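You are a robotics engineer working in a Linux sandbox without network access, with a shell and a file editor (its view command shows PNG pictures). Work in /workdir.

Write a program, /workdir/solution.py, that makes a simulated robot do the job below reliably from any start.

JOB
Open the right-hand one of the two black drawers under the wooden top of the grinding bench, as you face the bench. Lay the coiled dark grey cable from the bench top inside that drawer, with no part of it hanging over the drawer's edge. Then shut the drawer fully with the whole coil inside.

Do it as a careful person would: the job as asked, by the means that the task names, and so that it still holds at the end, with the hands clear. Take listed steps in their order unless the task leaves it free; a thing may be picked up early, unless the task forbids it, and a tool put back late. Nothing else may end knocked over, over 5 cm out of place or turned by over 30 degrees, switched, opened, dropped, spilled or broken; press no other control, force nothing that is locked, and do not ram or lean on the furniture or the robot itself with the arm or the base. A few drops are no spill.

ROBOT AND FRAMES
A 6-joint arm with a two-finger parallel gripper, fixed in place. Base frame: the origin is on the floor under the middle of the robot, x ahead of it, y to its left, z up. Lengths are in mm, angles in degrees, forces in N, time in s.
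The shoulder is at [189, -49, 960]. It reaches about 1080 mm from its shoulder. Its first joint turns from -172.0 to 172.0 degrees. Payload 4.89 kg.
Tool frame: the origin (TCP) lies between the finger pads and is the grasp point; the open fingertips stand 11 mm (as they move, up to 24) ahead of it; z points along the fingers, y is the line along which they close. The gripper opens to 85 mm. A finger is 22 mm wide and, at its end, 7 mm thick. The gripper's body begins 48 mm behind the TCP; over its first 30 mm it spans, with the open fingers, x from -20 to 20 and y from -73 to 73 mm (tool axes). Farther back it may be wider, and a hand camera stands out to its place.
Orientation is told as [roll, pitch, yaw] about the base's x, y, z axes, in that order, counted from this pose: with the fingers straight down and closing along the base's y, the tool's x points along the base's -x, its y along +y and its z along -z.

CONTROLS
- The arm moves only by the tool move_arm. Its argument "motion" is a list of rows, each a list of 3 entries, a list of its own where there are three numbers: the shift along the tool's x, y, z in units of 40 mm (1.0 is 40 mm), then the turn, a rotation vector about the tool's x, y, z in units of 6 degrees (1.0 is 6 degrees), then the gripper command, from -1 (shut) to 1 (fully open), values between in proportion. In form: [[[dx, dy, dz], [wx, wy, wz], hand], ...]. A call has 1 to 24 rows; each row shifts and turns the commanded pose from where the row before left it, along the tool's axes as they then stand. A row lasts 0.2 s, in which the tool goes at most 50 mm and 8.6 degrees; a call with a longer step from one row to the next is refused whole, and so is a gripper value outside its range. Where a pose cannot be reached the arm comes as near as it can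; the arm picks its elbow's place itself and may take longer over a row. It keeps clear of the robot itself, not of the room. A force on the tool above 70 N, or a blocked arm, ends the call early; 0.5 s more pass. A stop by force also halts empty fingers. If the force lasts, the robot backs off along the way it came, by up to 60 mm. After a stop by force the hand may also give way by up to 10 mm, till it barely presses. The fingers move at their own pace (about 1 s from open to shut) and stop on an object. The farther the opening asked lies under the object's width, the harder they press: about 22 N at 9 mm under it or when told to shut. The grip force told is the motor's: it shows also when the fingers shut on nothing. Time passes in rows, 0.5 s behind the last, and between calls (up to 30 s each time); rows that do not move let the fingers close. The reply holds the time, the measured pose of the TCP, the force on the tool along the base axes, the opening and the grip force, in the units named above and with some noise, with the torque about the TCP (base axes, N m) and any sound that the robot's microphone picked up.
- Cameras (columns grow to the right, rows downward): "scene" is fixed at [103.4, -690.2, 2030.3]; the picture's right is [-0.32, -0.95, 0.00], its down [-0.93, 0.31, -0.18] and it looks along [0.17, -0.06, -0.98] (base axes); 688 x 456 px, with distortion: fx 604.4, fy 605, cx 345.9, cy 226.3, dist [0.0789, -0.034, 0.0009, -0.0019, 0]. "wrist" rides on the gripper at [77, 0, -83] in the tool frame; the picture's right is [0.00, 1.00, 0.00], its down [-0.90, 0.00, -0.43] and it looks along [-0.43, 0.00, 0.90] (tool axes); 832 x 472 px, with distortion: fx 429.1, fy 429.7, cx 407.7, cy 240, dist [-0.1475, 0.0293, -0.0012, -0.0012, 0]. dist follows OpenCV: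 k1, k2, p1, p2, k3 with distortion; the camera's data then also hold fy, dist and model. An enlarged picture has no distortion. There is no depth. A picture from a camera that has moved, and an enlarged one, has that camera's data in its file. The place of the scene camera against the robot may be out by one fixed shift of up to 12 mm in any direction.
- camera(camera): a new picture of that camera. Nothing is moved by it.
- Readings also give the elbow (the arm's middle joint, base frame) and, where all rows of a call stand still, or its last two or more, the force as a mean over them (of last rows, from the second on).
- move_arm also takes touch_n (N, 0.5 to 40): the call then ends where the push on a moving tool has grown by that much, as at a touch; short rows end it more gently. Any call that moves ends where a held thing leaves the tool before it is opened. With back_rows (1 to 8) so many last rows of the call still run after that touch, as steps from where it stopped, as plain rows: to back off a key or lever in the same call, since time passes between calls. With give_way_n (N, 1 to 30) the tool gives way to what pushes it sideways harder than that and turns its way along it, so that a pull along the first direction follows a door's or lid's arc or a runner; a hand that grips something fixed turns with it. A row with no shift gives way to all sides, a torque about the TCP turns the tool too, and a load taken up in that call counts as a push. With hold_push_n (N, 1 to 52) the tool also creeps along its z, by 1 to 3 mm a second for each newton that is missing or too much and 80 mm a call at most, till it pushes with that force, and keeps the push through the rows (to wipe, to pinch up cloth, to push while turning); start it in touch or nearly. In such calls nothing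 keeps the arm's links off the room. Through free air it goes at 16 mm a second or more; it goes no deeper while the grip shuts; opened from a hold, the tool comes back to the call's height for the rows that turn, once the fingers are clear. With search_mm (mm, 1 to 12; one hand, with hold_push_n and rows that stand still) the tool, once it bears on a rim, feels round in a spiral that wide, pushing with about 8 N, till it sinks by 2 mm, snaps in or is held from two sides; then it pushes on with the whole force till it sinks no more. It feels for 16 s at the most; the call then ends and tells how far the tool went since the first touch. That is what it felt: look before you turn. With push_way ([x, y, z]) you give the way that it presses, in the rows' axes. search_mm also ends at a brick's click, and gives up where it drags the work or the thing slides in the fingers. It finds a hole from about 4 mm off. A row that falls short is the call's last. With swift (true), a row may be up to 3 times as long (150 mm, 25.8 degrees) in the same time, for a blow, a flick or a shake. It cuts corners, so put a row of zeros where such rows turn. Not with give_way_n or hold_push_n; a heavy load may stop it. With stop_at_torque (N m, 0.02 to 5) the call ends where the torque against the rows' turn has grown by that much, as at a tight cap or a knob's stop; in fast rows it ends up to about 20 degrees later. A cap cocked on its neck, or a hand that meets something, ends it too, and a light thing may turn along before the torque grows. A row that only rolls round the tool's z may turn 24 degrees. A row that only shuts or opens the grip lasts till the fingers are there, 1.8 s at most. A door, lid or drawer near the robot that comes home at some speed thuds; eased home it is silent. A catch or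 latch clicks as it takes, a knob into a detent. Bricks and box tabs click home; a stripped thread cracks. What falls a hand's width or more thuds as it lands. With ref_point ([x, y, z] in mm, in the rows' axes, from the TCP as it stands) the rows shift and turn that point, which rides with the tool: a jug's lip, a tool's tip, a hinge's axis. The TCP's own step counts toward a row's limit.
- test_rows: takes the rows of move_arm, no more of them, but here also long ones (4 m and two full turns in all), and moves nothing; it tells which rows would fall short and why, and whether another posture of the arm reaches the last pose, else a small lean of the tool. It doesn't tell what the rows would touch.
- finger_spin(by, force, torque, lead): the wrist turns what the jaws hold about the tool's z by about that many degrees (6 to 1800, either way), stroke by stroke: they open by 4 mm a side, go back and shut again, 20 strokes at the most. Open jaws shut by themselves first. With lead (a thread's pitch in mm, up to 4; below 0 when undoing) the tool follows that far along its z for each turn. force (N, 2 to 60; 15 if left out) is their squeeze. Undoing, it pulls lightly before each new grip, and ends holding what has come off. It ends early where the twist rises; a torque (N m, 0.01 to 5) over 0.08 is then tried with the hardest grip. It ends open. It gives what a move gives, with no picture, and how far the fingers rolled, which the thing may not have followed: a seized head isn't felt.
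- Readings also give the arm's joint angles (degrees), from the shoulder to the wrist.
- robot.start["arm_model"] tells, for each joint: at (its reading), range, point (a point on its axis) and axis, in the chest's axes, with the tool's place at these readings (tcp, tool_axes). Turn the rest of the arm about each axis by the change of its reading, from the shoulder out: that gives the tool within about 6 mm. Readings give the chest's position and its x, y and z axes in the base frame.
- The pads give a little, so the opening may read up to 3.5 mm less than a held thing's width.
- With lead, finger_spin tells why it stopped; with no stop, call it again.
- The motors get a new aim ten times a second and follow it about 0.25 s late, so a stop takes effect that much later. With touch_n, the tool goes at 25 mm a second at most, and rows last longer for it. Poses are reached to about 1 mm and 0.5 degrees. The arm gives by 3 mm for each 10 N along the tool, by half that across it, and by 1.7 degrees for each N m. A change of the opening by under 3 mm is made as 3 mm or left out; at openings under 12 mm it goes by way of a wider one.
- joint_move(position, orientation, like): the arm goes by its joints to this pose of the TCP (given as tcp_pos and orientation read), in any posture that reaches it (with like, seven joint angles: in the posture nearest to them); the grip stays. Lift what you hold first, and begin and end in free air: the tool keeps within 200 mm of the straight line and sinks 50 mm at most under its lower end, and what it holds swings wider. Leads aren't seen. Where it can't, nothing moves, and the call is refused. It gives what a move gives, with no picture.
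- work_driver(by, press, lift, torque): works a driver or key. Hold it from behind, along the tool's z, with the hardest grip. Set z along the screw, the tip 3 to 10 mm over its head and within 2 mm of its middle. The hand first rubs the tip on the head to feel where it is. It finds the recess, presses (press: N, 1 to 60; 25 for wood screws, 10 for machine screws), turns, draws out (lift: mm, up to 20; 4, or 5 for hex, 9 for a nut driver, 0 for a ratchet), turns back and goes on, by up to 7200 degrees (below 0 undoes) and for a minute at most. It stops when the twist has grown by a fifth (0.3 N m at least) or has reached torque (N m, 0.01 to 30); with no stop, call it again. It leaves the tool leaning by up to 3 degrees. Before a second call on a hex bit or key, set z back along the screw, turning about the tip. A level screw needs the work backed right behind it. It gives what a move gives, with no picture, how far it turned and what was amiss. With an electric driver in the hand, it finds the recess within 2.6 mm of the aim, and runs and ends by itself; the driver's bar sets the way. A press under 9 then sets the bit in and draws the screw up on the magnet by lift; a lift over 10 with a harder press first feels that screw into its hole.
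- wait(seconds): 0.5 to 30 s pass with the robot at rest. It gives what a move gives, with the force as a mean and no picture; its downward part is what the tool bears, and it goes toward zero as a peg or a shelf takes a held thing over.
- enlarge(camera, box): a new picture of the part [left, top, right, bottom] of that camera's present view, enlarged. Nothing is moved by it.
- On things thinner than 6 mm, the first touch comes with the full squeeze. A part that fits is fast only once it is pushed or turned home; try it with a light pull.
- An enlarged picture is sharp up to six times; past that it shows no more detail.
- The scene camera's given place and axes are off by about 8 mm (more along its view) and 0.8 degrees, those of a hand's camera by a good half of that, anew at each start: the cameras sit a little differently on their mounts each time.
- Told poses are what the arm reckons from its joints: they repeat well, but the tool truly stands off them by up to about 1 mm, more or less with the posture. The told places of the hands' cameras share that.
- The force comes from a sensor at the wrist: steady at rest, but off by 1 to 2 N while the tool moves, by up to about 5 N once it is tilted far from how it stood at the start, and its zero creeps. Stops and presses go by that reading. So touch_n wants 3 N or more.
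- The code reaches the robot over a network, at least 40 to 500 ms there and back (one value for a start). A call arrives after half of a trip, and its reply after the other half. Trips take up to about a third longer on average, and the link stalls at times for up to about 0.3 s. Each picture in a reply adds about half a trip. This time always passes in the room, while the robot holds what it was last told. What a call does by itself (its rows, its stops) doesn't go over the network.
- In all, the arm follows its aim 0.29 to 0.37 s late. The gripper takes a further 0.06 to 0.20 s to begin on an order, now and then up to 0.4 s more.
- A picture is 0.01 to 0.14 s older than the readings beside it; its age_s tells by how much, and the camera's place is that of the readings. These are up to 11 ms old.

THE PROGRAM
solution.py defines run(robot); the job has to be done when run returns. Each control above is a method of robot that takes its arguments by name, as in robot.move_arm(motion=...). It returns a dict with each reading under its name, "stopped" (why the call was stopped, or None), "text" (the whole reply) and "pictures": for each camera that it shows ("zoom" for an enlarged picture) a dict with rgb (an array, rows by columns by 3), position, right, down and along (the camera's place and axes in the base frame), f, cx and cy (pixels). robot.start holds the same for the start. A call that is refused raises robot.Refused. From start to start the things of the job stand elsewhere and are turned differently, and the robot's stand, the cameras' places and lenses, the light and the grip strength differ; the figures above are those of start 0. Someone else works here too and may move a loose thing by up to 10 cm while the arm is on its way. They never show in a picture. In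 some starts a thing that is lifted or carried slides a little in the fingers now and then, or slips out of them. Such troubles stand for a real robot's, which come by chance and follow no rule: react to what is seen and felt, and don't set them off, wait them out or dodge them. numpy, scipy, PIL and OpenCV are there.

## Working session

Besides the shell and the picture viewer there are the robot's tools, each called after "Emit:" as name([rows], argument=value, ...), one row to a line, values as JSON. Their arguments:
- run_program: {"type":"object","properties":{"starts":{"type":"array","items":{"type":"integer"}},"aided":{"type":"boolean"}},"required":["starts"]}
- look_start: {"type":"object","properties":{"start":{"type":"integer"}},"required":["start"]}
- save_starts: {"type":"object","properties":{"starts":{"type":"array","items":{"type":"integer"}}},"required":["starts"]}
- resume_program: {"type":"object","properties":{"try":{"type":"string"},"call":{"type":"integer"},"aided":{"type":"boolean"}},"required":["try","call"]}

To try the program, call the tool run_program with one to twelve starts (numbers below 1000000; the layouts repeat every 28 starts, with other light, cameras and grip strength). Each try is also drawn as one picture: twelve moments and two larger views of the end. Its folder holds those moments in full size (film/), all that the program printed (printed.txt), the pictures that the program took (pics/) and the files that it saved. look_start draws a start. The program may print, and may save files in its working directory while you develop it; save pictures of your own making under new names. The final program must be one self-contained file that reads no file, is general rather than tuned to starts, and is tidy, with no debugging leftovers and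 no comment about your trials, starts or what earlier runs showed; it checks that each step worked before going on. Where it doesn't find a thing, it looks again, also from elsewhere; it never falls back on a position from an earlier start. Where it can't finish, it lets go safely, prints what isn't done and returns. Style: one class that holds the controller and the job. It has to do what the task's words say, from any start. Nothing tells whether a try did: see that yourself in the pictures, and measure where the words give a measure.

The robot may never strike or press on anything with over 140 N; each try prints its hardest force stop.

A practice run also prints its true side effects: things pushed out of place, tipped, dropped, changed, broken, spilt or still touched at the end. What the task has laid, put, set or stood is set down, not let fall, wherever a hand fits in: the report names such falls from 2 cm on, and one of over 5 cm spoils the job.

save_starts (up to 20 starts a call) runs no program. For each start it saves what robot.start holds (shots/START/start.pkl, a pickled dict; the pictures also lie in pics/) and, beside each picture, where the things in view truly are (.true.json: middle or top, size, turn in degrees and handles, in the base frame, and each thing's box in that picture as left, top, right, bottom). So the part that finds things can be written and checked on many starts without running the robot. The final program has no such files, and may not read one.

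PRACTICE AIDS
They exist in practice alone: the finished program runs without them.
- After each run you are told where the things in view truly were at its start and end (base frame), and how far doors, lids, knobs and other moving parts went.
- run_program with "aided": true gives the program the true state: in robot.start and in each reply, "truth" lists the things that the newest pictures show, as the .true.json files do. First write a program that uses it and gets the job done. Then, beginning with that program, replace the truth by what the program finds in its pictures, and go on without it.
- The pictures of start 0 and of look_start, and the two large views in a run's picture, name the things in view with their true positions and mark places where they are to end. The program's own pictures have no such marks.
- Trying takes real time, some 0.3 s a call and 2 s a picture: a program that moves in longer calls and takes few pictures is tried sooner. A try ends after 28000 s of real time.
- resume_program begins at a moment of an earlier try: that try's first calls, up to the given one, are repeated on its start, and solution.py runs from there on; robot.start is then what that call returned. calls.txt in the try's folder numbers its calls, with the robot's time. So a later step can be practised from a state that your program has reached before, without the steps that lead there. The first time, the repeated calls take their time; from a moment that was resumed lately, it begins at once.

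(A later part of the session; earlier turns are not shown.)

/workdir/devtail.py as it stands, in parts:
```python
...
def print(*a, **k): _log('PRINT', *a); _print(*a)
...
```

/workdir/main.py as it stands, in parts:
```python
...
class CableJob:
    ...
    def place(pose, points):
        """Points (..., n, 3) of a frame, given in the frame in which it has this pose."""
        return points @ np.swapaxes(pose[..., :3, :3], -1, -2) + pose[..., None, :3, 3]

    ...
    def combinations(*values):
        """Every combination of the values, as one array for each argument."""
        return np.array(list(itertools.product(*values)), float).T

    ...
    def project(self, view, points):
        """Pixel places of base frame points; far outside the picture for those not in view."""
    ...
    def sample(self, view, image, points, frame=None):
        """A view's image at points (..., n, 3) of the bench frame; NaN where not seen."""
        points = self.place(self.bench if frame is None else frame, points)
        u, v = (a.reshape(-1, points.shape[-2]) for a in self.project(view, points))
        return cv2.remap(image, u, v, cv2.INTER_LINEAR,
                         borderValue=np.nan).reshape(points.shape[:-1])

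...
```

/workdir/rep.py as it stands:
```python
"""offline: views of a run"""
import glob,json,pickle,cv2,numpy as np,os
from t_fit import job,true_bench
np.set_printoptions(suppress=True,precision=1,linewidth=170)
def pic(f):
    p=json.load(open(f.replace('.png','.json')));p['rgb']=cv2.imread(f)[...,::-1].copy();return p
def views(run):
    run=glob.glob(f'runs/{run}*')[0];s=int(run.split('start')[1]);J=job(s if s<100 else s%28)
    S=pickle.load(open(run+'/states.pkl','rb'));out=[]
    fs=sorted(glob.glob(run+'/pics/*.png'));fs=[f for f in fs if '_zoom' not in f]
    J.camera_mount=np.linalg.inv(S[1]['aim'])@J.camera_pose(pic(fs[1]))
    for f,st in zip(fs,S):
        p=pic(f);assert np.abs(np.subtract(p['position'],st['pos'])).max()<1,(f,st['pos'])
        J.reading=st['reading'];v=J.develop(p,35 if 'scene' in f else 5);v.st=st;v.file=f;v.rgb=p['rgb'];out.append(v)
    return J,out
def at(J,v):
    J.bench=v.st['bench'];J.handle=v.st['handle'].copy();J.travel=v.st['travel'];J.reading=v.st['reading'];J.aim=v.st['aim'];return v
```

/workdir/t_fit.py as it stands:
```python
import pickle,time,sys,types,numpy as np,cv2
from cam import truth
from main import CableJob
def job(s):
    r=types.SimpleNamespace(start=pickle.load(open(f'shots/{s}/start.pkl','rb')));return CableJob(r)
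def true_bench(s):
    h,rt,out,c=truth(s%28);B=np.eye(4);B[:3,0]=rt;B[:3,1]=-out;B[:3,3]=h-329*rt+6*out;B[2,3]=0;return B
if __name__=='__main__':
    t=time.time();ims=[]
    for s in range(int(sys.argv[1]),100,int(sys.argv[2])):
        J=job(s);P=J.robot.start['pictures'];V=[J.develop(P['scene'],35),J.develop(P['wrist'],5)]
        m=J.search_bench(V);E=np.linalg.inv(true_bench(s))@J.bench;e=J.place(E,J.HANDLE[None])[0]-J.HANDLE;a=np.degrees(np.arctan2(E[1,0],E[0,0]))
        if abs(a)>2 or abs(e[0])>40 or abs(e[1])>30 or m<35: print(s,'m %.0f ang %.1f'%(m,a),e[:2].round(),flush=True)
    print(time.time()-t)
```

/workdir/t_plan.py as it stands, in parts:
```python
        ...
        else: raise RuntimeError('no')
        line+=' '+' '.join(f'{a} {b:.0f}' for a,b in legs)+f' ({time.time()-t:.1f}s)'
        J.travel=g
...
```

View /workdir/viz/a.png

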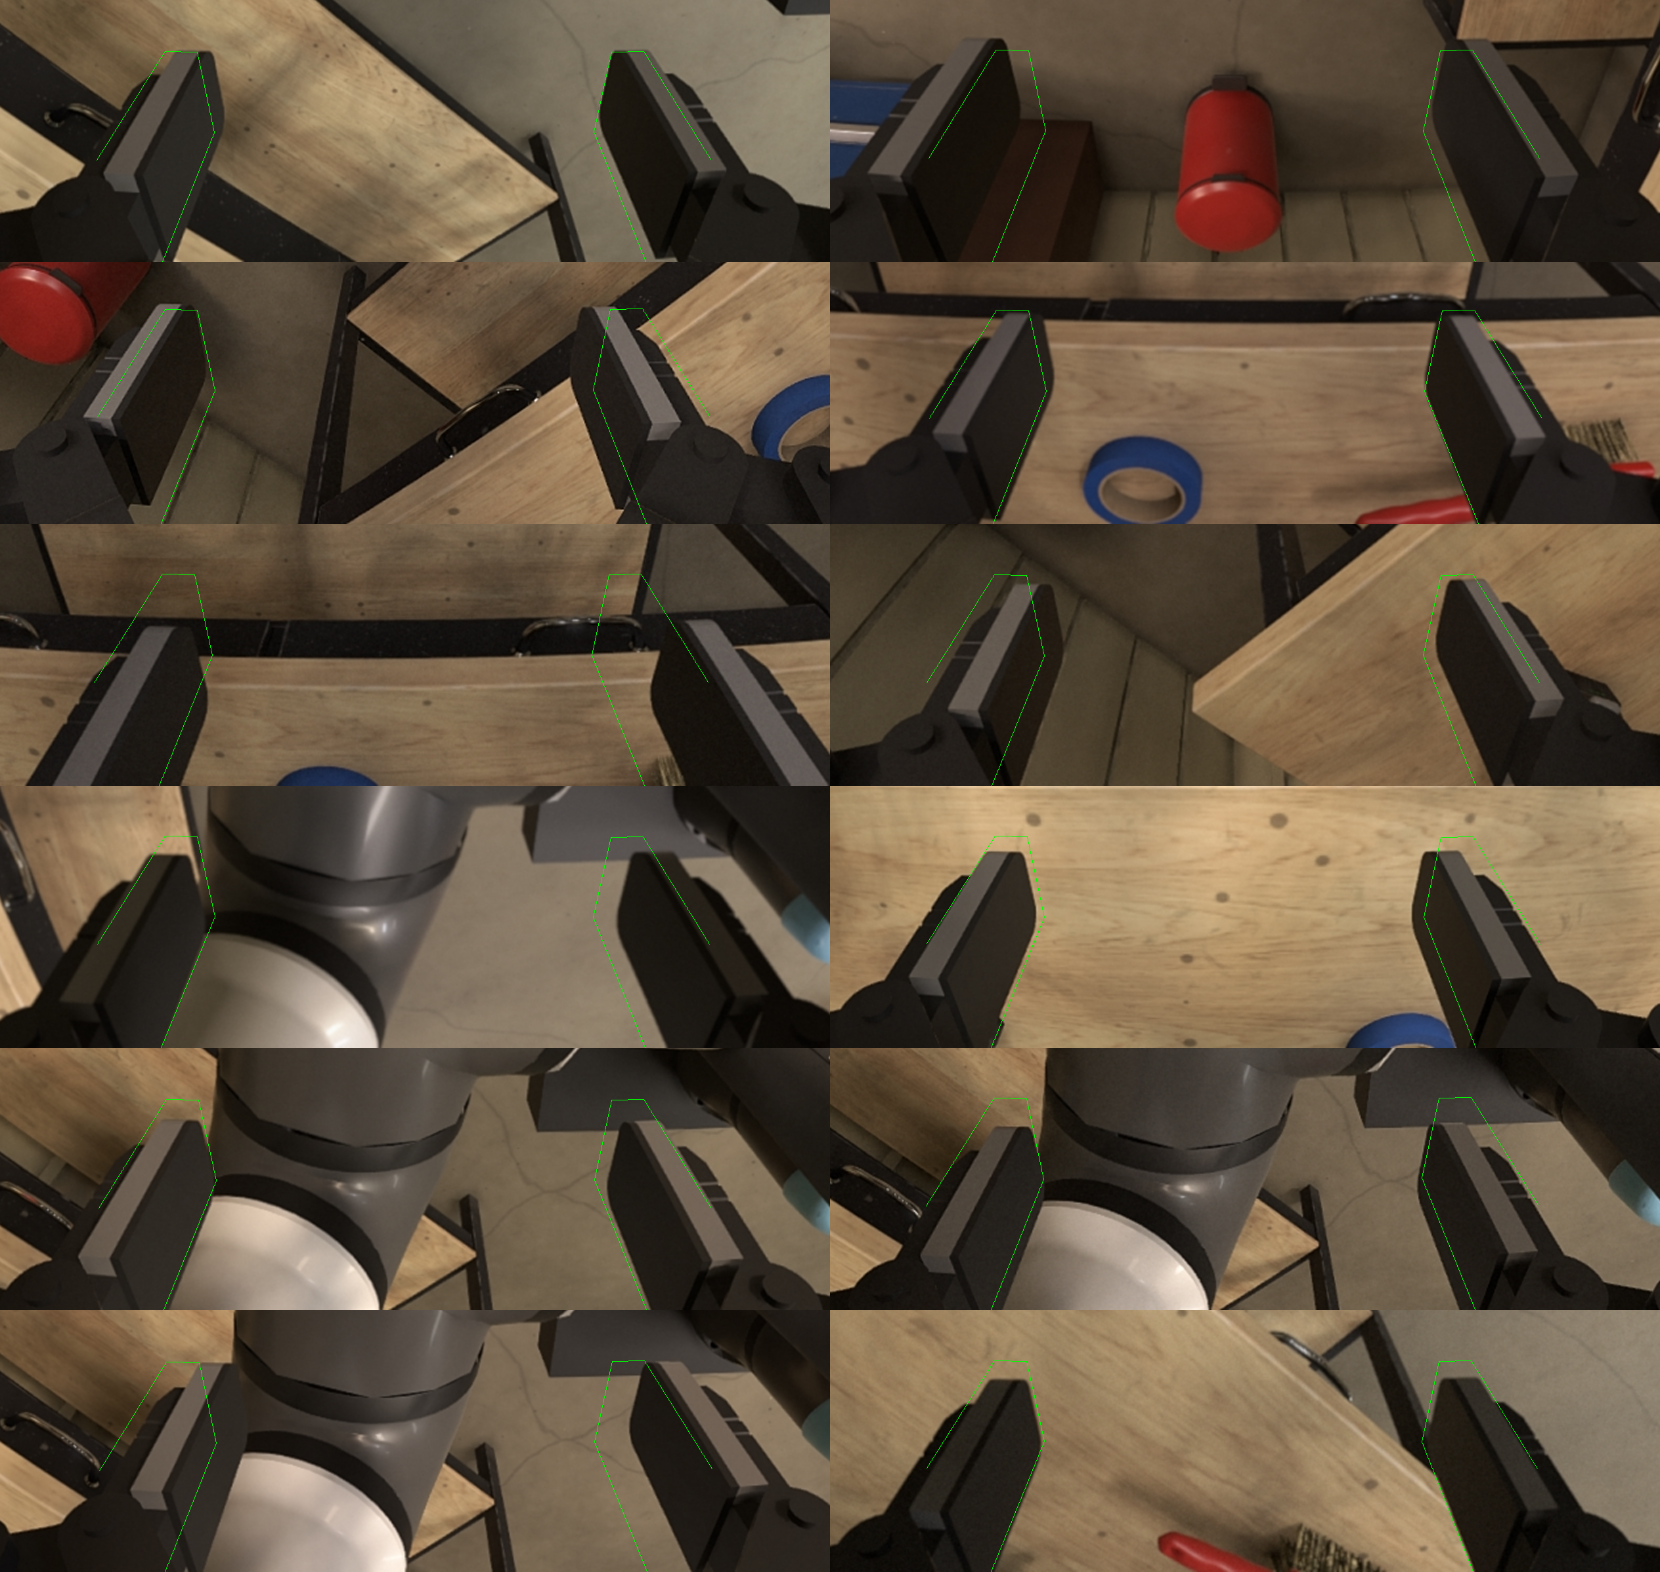

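```bash
cd /workdir; cat ed.py; cat > t_cal.py <<'E'
import sys,glob,time,numpy as np,cv2
from rep import *
def edge(start,end,count,bright): return np.hstack([np.linspace(start,end,count),np.tile(bright,(count,1))])
def cal(J,V):
    h,t=42.5,11.0
    E=np.vstack([edge((11,h+1.5,t),(11,h+6,t),6,(0.5,0,1)),edge((8,h,t),(-8,h,t),8,(0,-1,0)),edge((-11,h,t-5),(-11,h,t-28),8,(0,-1,0)),edge((11,h+7.5,t-1),(11,h+7.5,t-6),3,(0,1,0))])
    P,B=np.hsplit(np.vstack([E,E*[1,-1,1,1,-1,1]]),2)
    best=np.zeros(3)
    for step,n in((1.5,10),(0.4,4)):
        errs=best+J.combinations(*[np.arange(-n,n+1)*step]*3).T
        m=0;w=max(step,0.6)
        for v in V:
            g=np.log(cv2.GaussianBlur(v.rgb.astype(np.float32),(0,0),1).max(-1)+6)
            m=m+np.nansum(np.tanh((J.sample(v,g,P+w*B-errs[:,None],v.tool)-J.sample(v,g,P-w*B-errs[:,None],v.tool))/0.5),-1)
        best=errs[m.argmax()]
    return best,m.max()/len(V)/len(P)
A=[]
for run in sorted(glob.glob('runs/01[78]_*')):
    J,V=views(run[5:])
    for v in V: v.tool=v.st['aim']
    t=time.time();r=[cal(J,x) for x in ([V[1]],[V[2]],[V[3]],[V[4]],V[1:4])]
    print(run[5:],*[f'{b} {m:.2f}' for b,m in r],f'{time.time()-t:.1f}');A.append(r[-1][0])
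print(np.mean(A,0),np.std(A,0))
E
timeout 500 python3 t_cal.py
```

```text
class Ed:
    def __init__(s,f='main.py'): s.f=f;s.s=open(f).read()
    def cut(s,a,b,new):
        assert s.s.count(a)==1,(a,s.s.count(a))
        i=s.s.index(a);j=s.s.index(b,i+1);s.s=s.s[:i]+new+s.s[j:]
    def rep(s,a,b):
        assert s.s.count(a)==1,(a,s.s.count(a));s.s=s.s.replace(a,b)
    def save(s): open(s.f,'w').write(s.s)
017_start0 [ 0.7 -1.9 -1.9] 0.61 [ 0.8 -2.3 -1.9] 0.67 [ 0.7 -2.2 -1.5] 0.85 [ 0.4 -3.  -6.3] 0.35 [ 0.8 -2.3 -1.9] 0.67 0.8
017_start11 [ 1.5 -3.8 -4.9] 0.61 [ 2.2 -4.1 -3.7] 0.69 [ 2.6 -3.7 -3.3] 0.78 [ 2.9 -4.1  0.3] 0.22 [ 2.2 -3.7 -3.3] 0.64 0.8
017_start12 [ 0.8 -3.4  6. ] 0.73 [ 0.4 -4.9  5.6] 0.64 [ 0.4 -4.5  5.6] 0.79 [ 10.8 -10.5  -4.5] 0.23 [ 0.4 -4.5  6. ] 0.61 0.7
017_start13 [-4.2  0.   2.7] 0.53 [-5.3  0.   4.2] 0.65 [-4.9  0.   4.2] 0.74 [-6.1  0.  10.2] 0.25 [-4.9  0.   3.8] 0.59 0.8
017_start15 [ 0.8  0.8 -6.4] 0.78 [ 10.1  -3.  -15.8] 0.45 [ 1.1  0.4 -5.9] 0.77 [-0.1  1.5 -1.8] 0.23 [ 1.1  0.8 -6.7] 0.64 0.7
017_start18 [ 4.5 -1.9  0. ] 0.48 [-1.5  0.3  4.1] 0.68 [1.5 0.  4.9] 0.78 [7.6 0.  6.3] 0.24 [-1.2  0.4  4.1] 0.56 0.7
017_start20 [-0.1  1.9  2.3] 0.59 [-0.3  2.2  2.9] 0.60 [-1.1  1.5  3.7] 0.72 [4.5 0.7 9.4] 0.24 [-0.4  1.9  3. ] 0.58 0.7
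017_start21 [-0.4 -3.  -3. ] 0.78 [-0.8 -3.  -3. ] 0.66 [-1.1 -3.7 -2.6] 0.76 [-1.6 -4.9  4.6] 0.25 [-0.3 -3.  -3.1] 0.67 0.7
017_start23 [-8.7  0.   2.7] 0.56 [-7.1  0.8  3.8] 0.68 [-6.8  0.   3.8] 0.80 [-9.1 -0.4 11.3] 0.24 [-6.4  0.4  3. ] 0.55 0.8
017_start4 [-4.5  3.   7.8] 0.44 [-9.8  1.9 10.1] 0.69 [-8.6  1.9 12. ] 0.81 [ 9.  11.6 -6.1] 0.27 [-9.8  1.9 10.1] 0.54 0.7
017_start5 [-1.1 -3.4  0.3] 0.77 [-3.  -2.3  2.3] 0.55 [-1.1 -2.6  2.2] 0.79 [-3.1 -3.   7.6] 0.23 [-2.3 -2.6  1.9] 0.62 0.7
017_start9 [-7.5  4.5  5.6] 0.77 [  6.3  -2.3 -13.5] 0.55 [-7.1  3.7  5.6] 0.71 [-7.6  3.7 10.2] 0.25 [-7.1  4.5  5.2] 0.60 0.7
018_start29 [-3.4 -1.9 10.9] 0.63 [-4.1 -1.9 10.8] 0.62 [-2.6 -1.9 10.9] 0.72 [-2.3 -1.9 10.9] 0.75 [-3.4 -1.9 10.9] 0.58 0.8
018_start31 [-1.4 -7.2 15. ] 0.40 [ 13.1 -16.2  -0.4] 0.43 [ 1.9 -7.5 14.6] 0.48 [ 1.2 -3.3 15. ] 0.51 [ 13.9 -15.8   0.4] 0.35 0.7
018_start33 [-3.4 -1.5  9.7] 0.63 [-3.4  0.7  7.1] 0.63 [-2.6  0.   8.9] 0.70 [-3.   0.4  9. ] 0.75 [-2.2 -0.4  9.1] 0.47 0.7
018_start38 [ 3.4  2.2 -2.7] 0.49 [-0.7  3.7  2.2] 0.64 [-0.7  4.9  2.9] 0.71 [-0.4  4.5  2.6] 0.76 [-1.1  4.5  3. ] 0.55 0.7Traceback (most recent call last):
  File "/workdir/t_cal.py", line 19, in <module>
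    J,V=views(run[5:])
        ~~~~~^^^^^^^^^
  File "/workdir/rep.py", line 13, in views
    p=pic(f);assert np.abs(np.subtract(p['position'],st['pos'])).max()<1,(f,st['pos'])
                    ^^^^^^^^^^^^^^^^^^^^^^^^^^^^^^^^^^^^^^^^^^^^^^^^^^^^
AssertionError: ('runs/018_start42/pics/015_wrist.png', [np.float64(256.7), np.float64(-799.1), np.float64(2109.9)])
```

```bash
cd /workdir; sed -i "s/    for f,st in zip(fs,S):/    S=[st for i,st in enumerate(S) if i<2 or not (st['pos']==S[0]['pos'] or st['pos']==S[1]['pos'])]\n    for f,st in zip(fs,S):/" rep.py; cat > t_cal.py <<'E'
import sys,glob,time,numpy as np,cv2
from rep import *
def edge(start,end,count,bright): return np.hstack([np.linspace(start,end,count),np.tile(bright,(count,1))])
def cal(J,V,h=42.5,t=11.0):
    E=np.vstack([edge((11,h+1.5,t),(11,h+6,t),6,(0.5,0,1)),edge((8,h,t),(-8,h,t),8,(0,-1,0)),edge((-11,h,t-5),(-11,h,t-28),8,(0,-1,0)),edge((11,h+7.5,t-1),(11,h+7.5,t-5),3,(0,1,0))])
    P,B=np.hsplit(np.vstack([E,E*[1,-1,1,1,-1,1]]),2)
    best=np.zeros(3);v=V[0]
    g=np.max([np.log(cv2.GaussianBlur(u.rgb.astype(np.float32),(0,0),1).max(-1)+6) for u in V],0)
    for w,n in((2.5,8),(1.2,3),(0.5,3)):
        errs=best+J.combinations(*[np.arange(-n,n+1)*w]*3).T
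        m=np.nansum(np.tanh((J.sample(v,g,P+w*B-errs[:,None],v.tool)-J.sample(v,g,P-w*B-errs[:,None],v.tool))/0.7),-1)
        best=errs[m.argmax()]
    return best,m.max()/len(P),g,P
A=[];ims=[]
for run in sorted(glob.glob('runs/01[678]_*')):
    J,V=views(run[5:])
    for v in V: v.tool=v.st['aim']
    t=time.time();r=[cal(J,x) for x in (V[1:3],V[2:4],V[1:4])]
    print(run[5:],*[f'{b} {m:.2f}' for b,m,_,_ in r],f'{time.time()-t:.1f}');A.append(r[-1][0])
    e,_,g,P=r[-1];im=cv2.cvtColor(cv2.resize(np.uint8(np.exp(g)-6),None,fx=2,fy=2),8);u,w=J.project(V[1],J.place(V[1].tool,P-e))
    for a,b in zip(u,w): cv2.circle(im,(int(a*2+1),int(b*2+1)),2,(0,255,0),-1)
    ims.append(cv2.resize(im[-400:,200:-200],(552,175),interpolation=cv2.INTER_AREA))
print(np.mean(A,0),np.std(A,0))
ims=ims[-24:];cv2.imwrite('viz/a.png',np.vstack([np.hstack(ims[i:i+3]) for i in range(0,24,3)]))
E
timeout 500 python3 t_cal.py
```

```text
016_start0 [ 0.6 -1.8 -1.8] 0.52 [ 1.3 -2.  -2. ] 0.60 [ 0.6 -1.8 -1.8] 0.61 0.2
016_start1 [1.6 5.  6.6] 0.43 [2.1 5.  6.1] 0.55 [1.6 5.  7.1] 0.55 0.2
016_start12 [-1.  -3.7  5.2] 0.57 [ 0.6 -4.5  5.1] 0.52 [-1.  -3.7  5.2] 0.57 0.2
016_start16 [1.6 5.  6.6] 0.43 [2.1 5.  6.1] 0.55 [1.6 5.  7.1] 0.55 0.3
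016_start2 [ 11.2   0.1 -16.5] 0.36 [ 3.1  4.5 -6.8] 0.51 [ 0.9  3.7 -6.6] 0.52 0.2
016_start21 [-0.5 -3.  -3.2] 0.62 [ 0.  -3.7 -3. ] 0.60 [-0.5 -3.  -3.2] 0.62 0.2
016_start25 [-5.4 -2.5 -3.5] 0.54 [-4.9 -2.5 -2.5] 0.59 [-4.9 -2.5 -3. ] 0.59 0.3
016_start4 [-9.2  2.  10.7] 0.57 [-9.2  2.5 10.2] 0.54 [-9.2  2.  10.2] 0.55 0.3
016_start5 [-2.4 -2.5  1.7] 0.54 [-2.9 -2.5  0.7] 0.52 [-2.4 -2.5  1.4] 0.56 0.2
016_start6 [ 2.3 -4.4  2. ] 0.54 [ 4.3 -5.   3.2] 0.59 [ 2.8 -4.5  2.6] 0.57 0.2
016_start7 [-4.2 -0.5  8. ] 0.60 [-3.  -1.2  8.7] 0.60 [-3.2 -0.7  8.8] 0.64 0.2
016_start8 [-4.6 -4.5 11.1] 0.50 [-3.2 -4.3 11.7] 0.57 [-4.7 -4.5 11.2] 0.55 0.2
017_start0 [ 0.6 -1.8 -1.8] 0.53 [ 1.3 -2.  -2.5] 0.60 [ 0.6 -1.8 -1.8] 0.60 0.2
017_start11 [ 1.  -3.8 -4.8] 0.54 [ 2.5 -3.8 -3.7] 0.60 [ 2.5 -3.8 -4.2] 0.57 0.2
017_start12 [-1.  -3.7  5.2] 0.57 [ 0.6 -5.   5.1] 0.55 [-1.  -3.7  5.2] 0.57 0.2
017_start13 [-5.   0.5  3.3] 0.51 [-5.5  0.   4.4] 0.54 [-5.   0.5  3.8] 0.54 0.2
017_start15 [ 0.6  0.5 -6.3] 0.59 [ 1.9  0.7 -7.6] 0.58 [ 1.1  0.5 -6.8] 0.63 0.2
017_start18 [-0.9  0.5  3.9] 0.58 [0.1 0.5 4.7] 0.53 [-0.9  0.5  3.9] 0.58 0.2
017_start20 [-0.2  2.   2.2] 0.52 [-1.2  2.5  3.2] 0.54 [-1.7  2.5  2.5] 0.55 0.2
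017_start21 [-0.5 -3.  -3.2] 0.62 [-0.7 -3.  -3. ] 0.62 [-0.5 -3.  -3.2] 0.62 0.2
017_start23 [-7.9  0.   2.7] 0.55 [-7.   0.7  3.8] 0.59 [-7.9  0.   2.7] 0.59 0.2
017_start4 [-9.2  2.  10.7] 0.60 [-9.7  2.  10.2] 0.59 [-9.2  2.  10.2] 0.58 0.3
017_start5 [-2.4 -2.5  1.4] 0.55 [-2.9 -2.5  1.7] 0.53 [-2.4 -2.5  1.4] 0.56 0.3
017_start9 [-7.4  4.5  5.5] 0.58 [-7.4  5.   5. ] 0.56 [-7.4  4.5  5.5] 0.61 0.2
018_start29 [-4.7 -2.  10.1] 0.50 [-3.2 -2.  11.1] 0.55 [-4.7 -2.  10.2] 0.52 0.2
018_start31 [-4.2 -5.5 18.2] 0.54 [-2.7 -5.  18.7] 0.52 [-2.2 -5.  18.3] 0.51 0.2
018_start33 [-2.7 -1.3  9. ] 0.54 [-2.4  0.7  8.6] 0.53 [-3.2 -1.3  9.4] 0.55 0.2
018_start38 [-1.7  4.3  2. ] 0.55 [-0.5  3.7  2. ] 0.60 [-0.7  4.3  3. ] 0.61 0.2
018_start42 [3.5 1.3 3.2] 0.55 [4.3 0.7 3.2] 0.55 [4.  1.3 4.2] 0.57 0.2
018_start45 [-0.9  3.  -4.9] 0.51 [-1.2  2.8 -5. ] 0.53 [-1.   3.2 -4.5] 0.54 0.2
018_start47 [ 5.3  3.2 -3.5] 0.58 [ 6.3  3.2 -3. ] 0.63 [ 6.8  3.2 -2.5] 0.62 0.3
018_start48 [ 1.5 -3.8 -2.5] 0.48 [ 3.5 -3.3 -2.3] 0.54 [ 3.5 -3.2 -2.7] 0.56 0.2
018_start50 [-0.9  0.   0.9] 0.52 [0.1 0.  2.5] 0.60 [0.1 0.  1.9] 0.59 0.3
018_start51 [ 3.3  2.5 -0.1] 0.59 [ 3.1  2.5 -0.6] 0.56 [ 3.3  2.5 -0.1] 0.60 0.2
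018_start54 [-6.  -4.3  1. ] 0.56 [-4.4 -4.5  1.9] 0.55 [-6.  -4.3  1. ] 0.57 0.3
018_start56 [-0.4 -1.2  4.4] 0.56 [ 1.3 -2.5  0.6] 0.58 [ 1.3 -1.2  4.9] 0.57 0.3
[-1.4 -0.4  2.8] [3.7 3.  5.6]
```

View /workdir/viz/a.png

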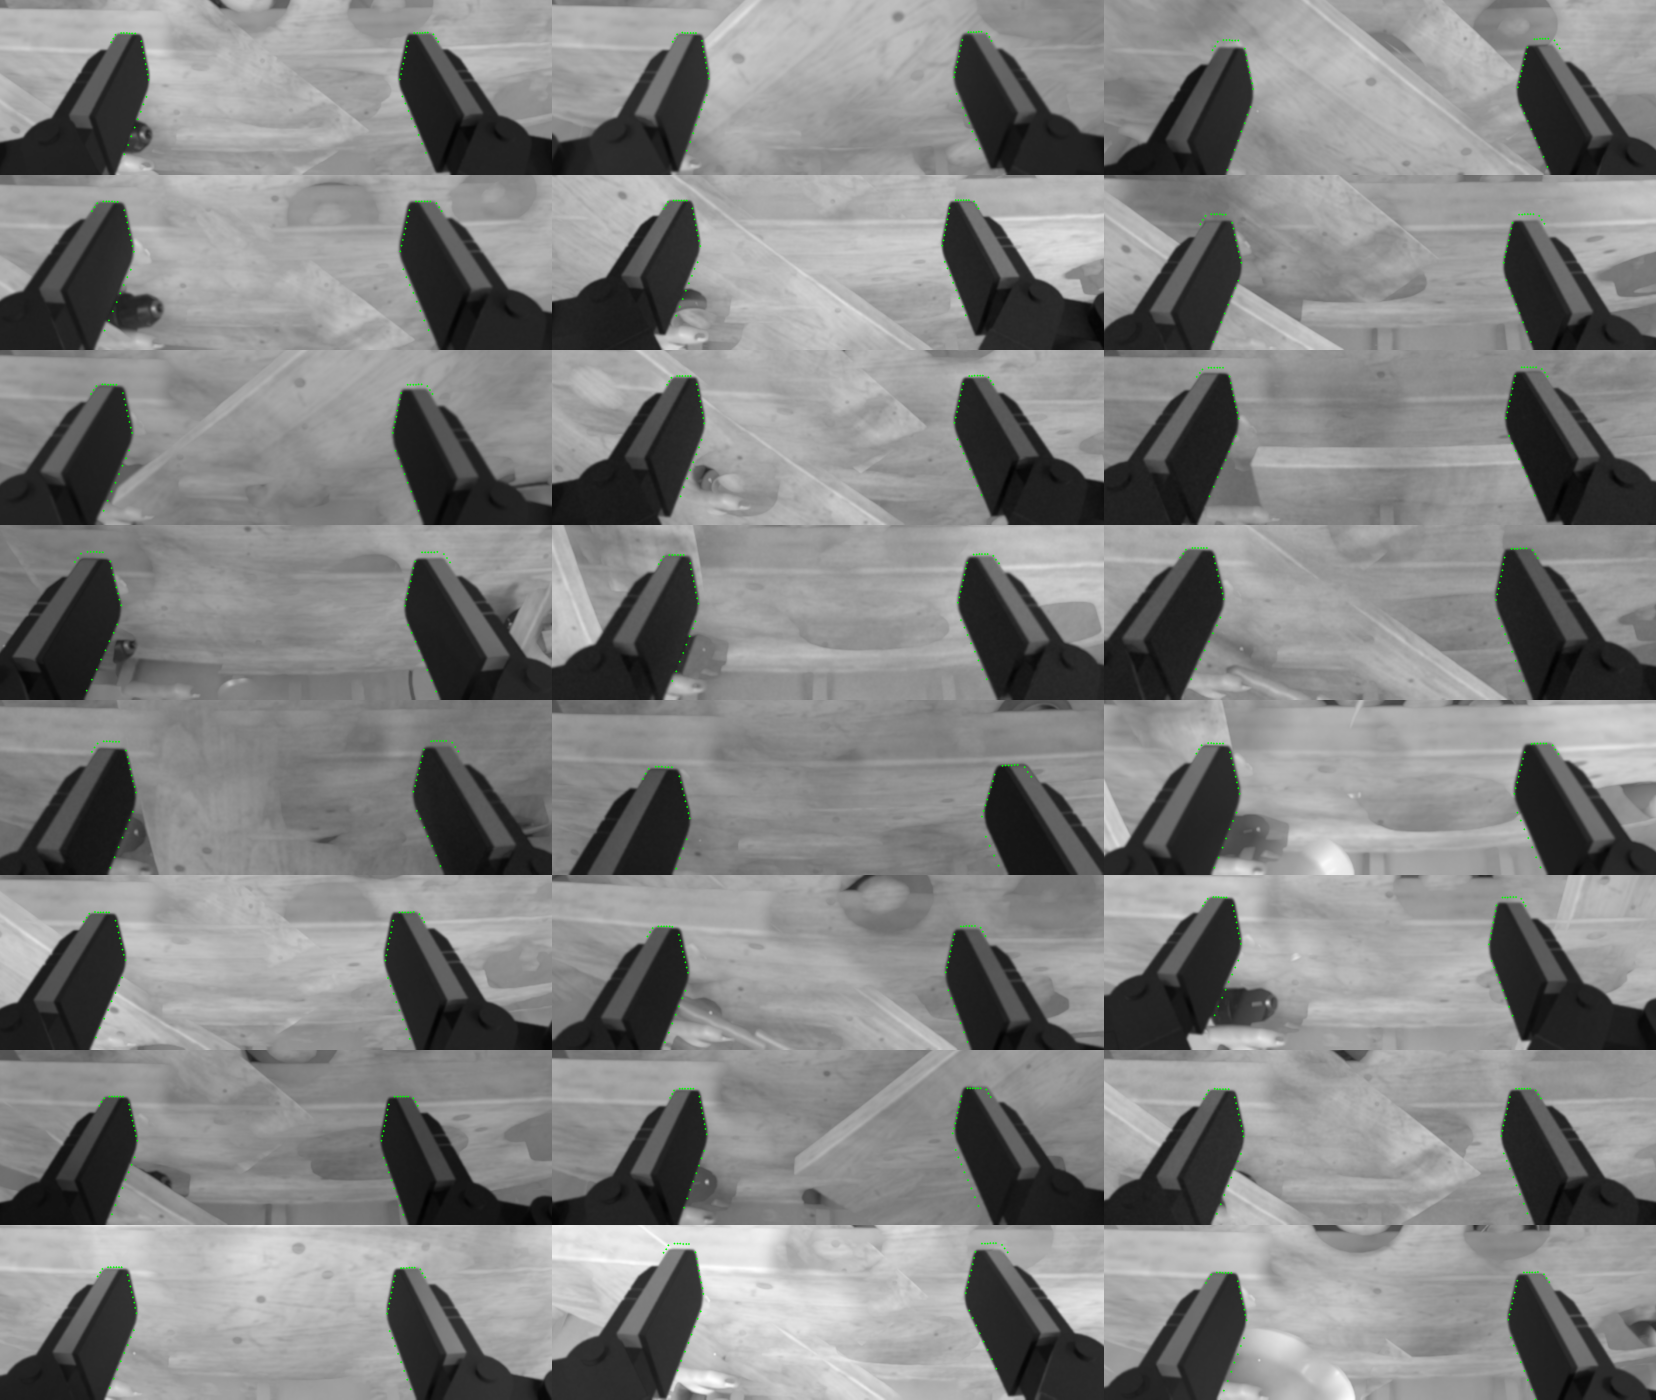

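```bash
cd /workdir; cat > t_cal2.py <<'E'
import sys,glob,time,numpy as np,cv2
from rep import *
def edge(start,end,count,bright): return np.hstack([np.linspace(start,end,count),np.tile(bright,(count,1))])
def cal(J,v,g,xf=11,xb=-11,h=42.5,t=11.0,t1=11.0,th=7.5):
    E=np.vstack([edge((xf,h+1.5,t1),(xf,h+6,t1),6,(0.5,0,1)),edge((xf-3,h,t),(xb+3,h,t),8,(0,-1,0)),edge((xb,h,t-5),(xb,h,t-28),8,(0,-1,0)),edge((xf,h+th,t-2),(xf,h+th,t-6),3,(0,1,0))])
    P,B=np.hsplit(np.vstack([E,E*[1,-1,1,1,-1,1]]),2)
    best=np.zeros(3)
    for w,n in((2.5,8),(1.2,3),(0.5,3)):
        errs=best+J.combinations(*[np.arange(-n,n+1)*w]*3).T
        m=np.nansum(np.tanh((J.sample(v,g,P+w*B-errs[:,None],v.tool)-J.sample(v,g,P-w*B-errs[:,None],v.tool))/0.7),-1)
        best=errs[m.argmax()]
    return best,m.max()/len(P)
D=[];seen=set()
for run in sorted(glob.glob('runs/01[678]_*')):
    s=run.split('start')[1]
    if s in seen: continue
    seen.add(s);J,V=views(run[5:]);V[1].tool=V[1].st['aim']
    D.append((J,V[1],np.max([np.log(cv2.GaussianBlur(u.rgb.astype(np.float32),(0,0),1).max(-1)+6) for u in V[1:4]],0)))
for k in [{},dict(t1=10),dict(t1=9),dict(xf=10),dict(xb=-10),dict(xf=10,xb=-10),dict(xf=10,xb=-10,t1=10),dict(xf=9.5,xb=-9.5),dict(t1=10,th=7),dict(t1=10,th=6.5),dict(t1=10,h=42),dict(t1=10,h=43),dict(t1=10,xb=-12)]:
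    r=[cal(*d,**k) for d in D];e=np.array([a for a,_ in r]);print(k,'%.3f'%np.mean([b for _,b in r]),e.mean(0),e.std(0),flush=True)
E
timeout 550 python3 t_cal2.py
```

```text
{} 0.578 [-1.2 -0.2  2.9] [3.8 3.1 5.7]
{'t1': 10} 0.636 [-1.2 -0.2  2.8] [3.6 3.2 5.8]
{'t1': 9} 0.668 [-1.6 -0.2  2.6] [3.6 3.2 5.7]
{'xf': 10} 0.687 [-1.6 -0.2  2.8] [3.6 3.1 5.8]
{'xb': -10} 0.687 [-0.6 -0.2  2.8] [3.6 3.1 5.8]
{'xf': 10, 'xb': -10} 0.731 [-1.2 -0.2  2.6] [3.6 3.1 5.8]
{'xf': 10, 'xb': -10, 't1': 10} 0.745 [-1.4 -0.2  2.2] [3.6 3.1 5.7]
{'xf': 9.5, 'xb': -9.5} 0.718 [-1.2 -0.2  2.2] [3.5 3.1 5.7]
{'t1': 10, 'th': 7} 0.654 [-1.4 -0.2  3. ] [3.7 3.2 5.8]
{'t1': 10, 'th': 6.5} 0.644 [-1.6 -0.2  3. ] [3.5 3.1 5.7]
{'t1': 10, 'h': 42} 0.601 [-2.1 -0.2  3.9] [3.6 3.1 5.7]
{'t1': 10, 'h': 43} 0.666 [-0.4 -0.2  1.6] [3.7 3.1 5.9]
{'t1': 10, 'xb': -12} 0.537 [-2.2 -0.2  2.5] [3.8 3.2 5.7]
```

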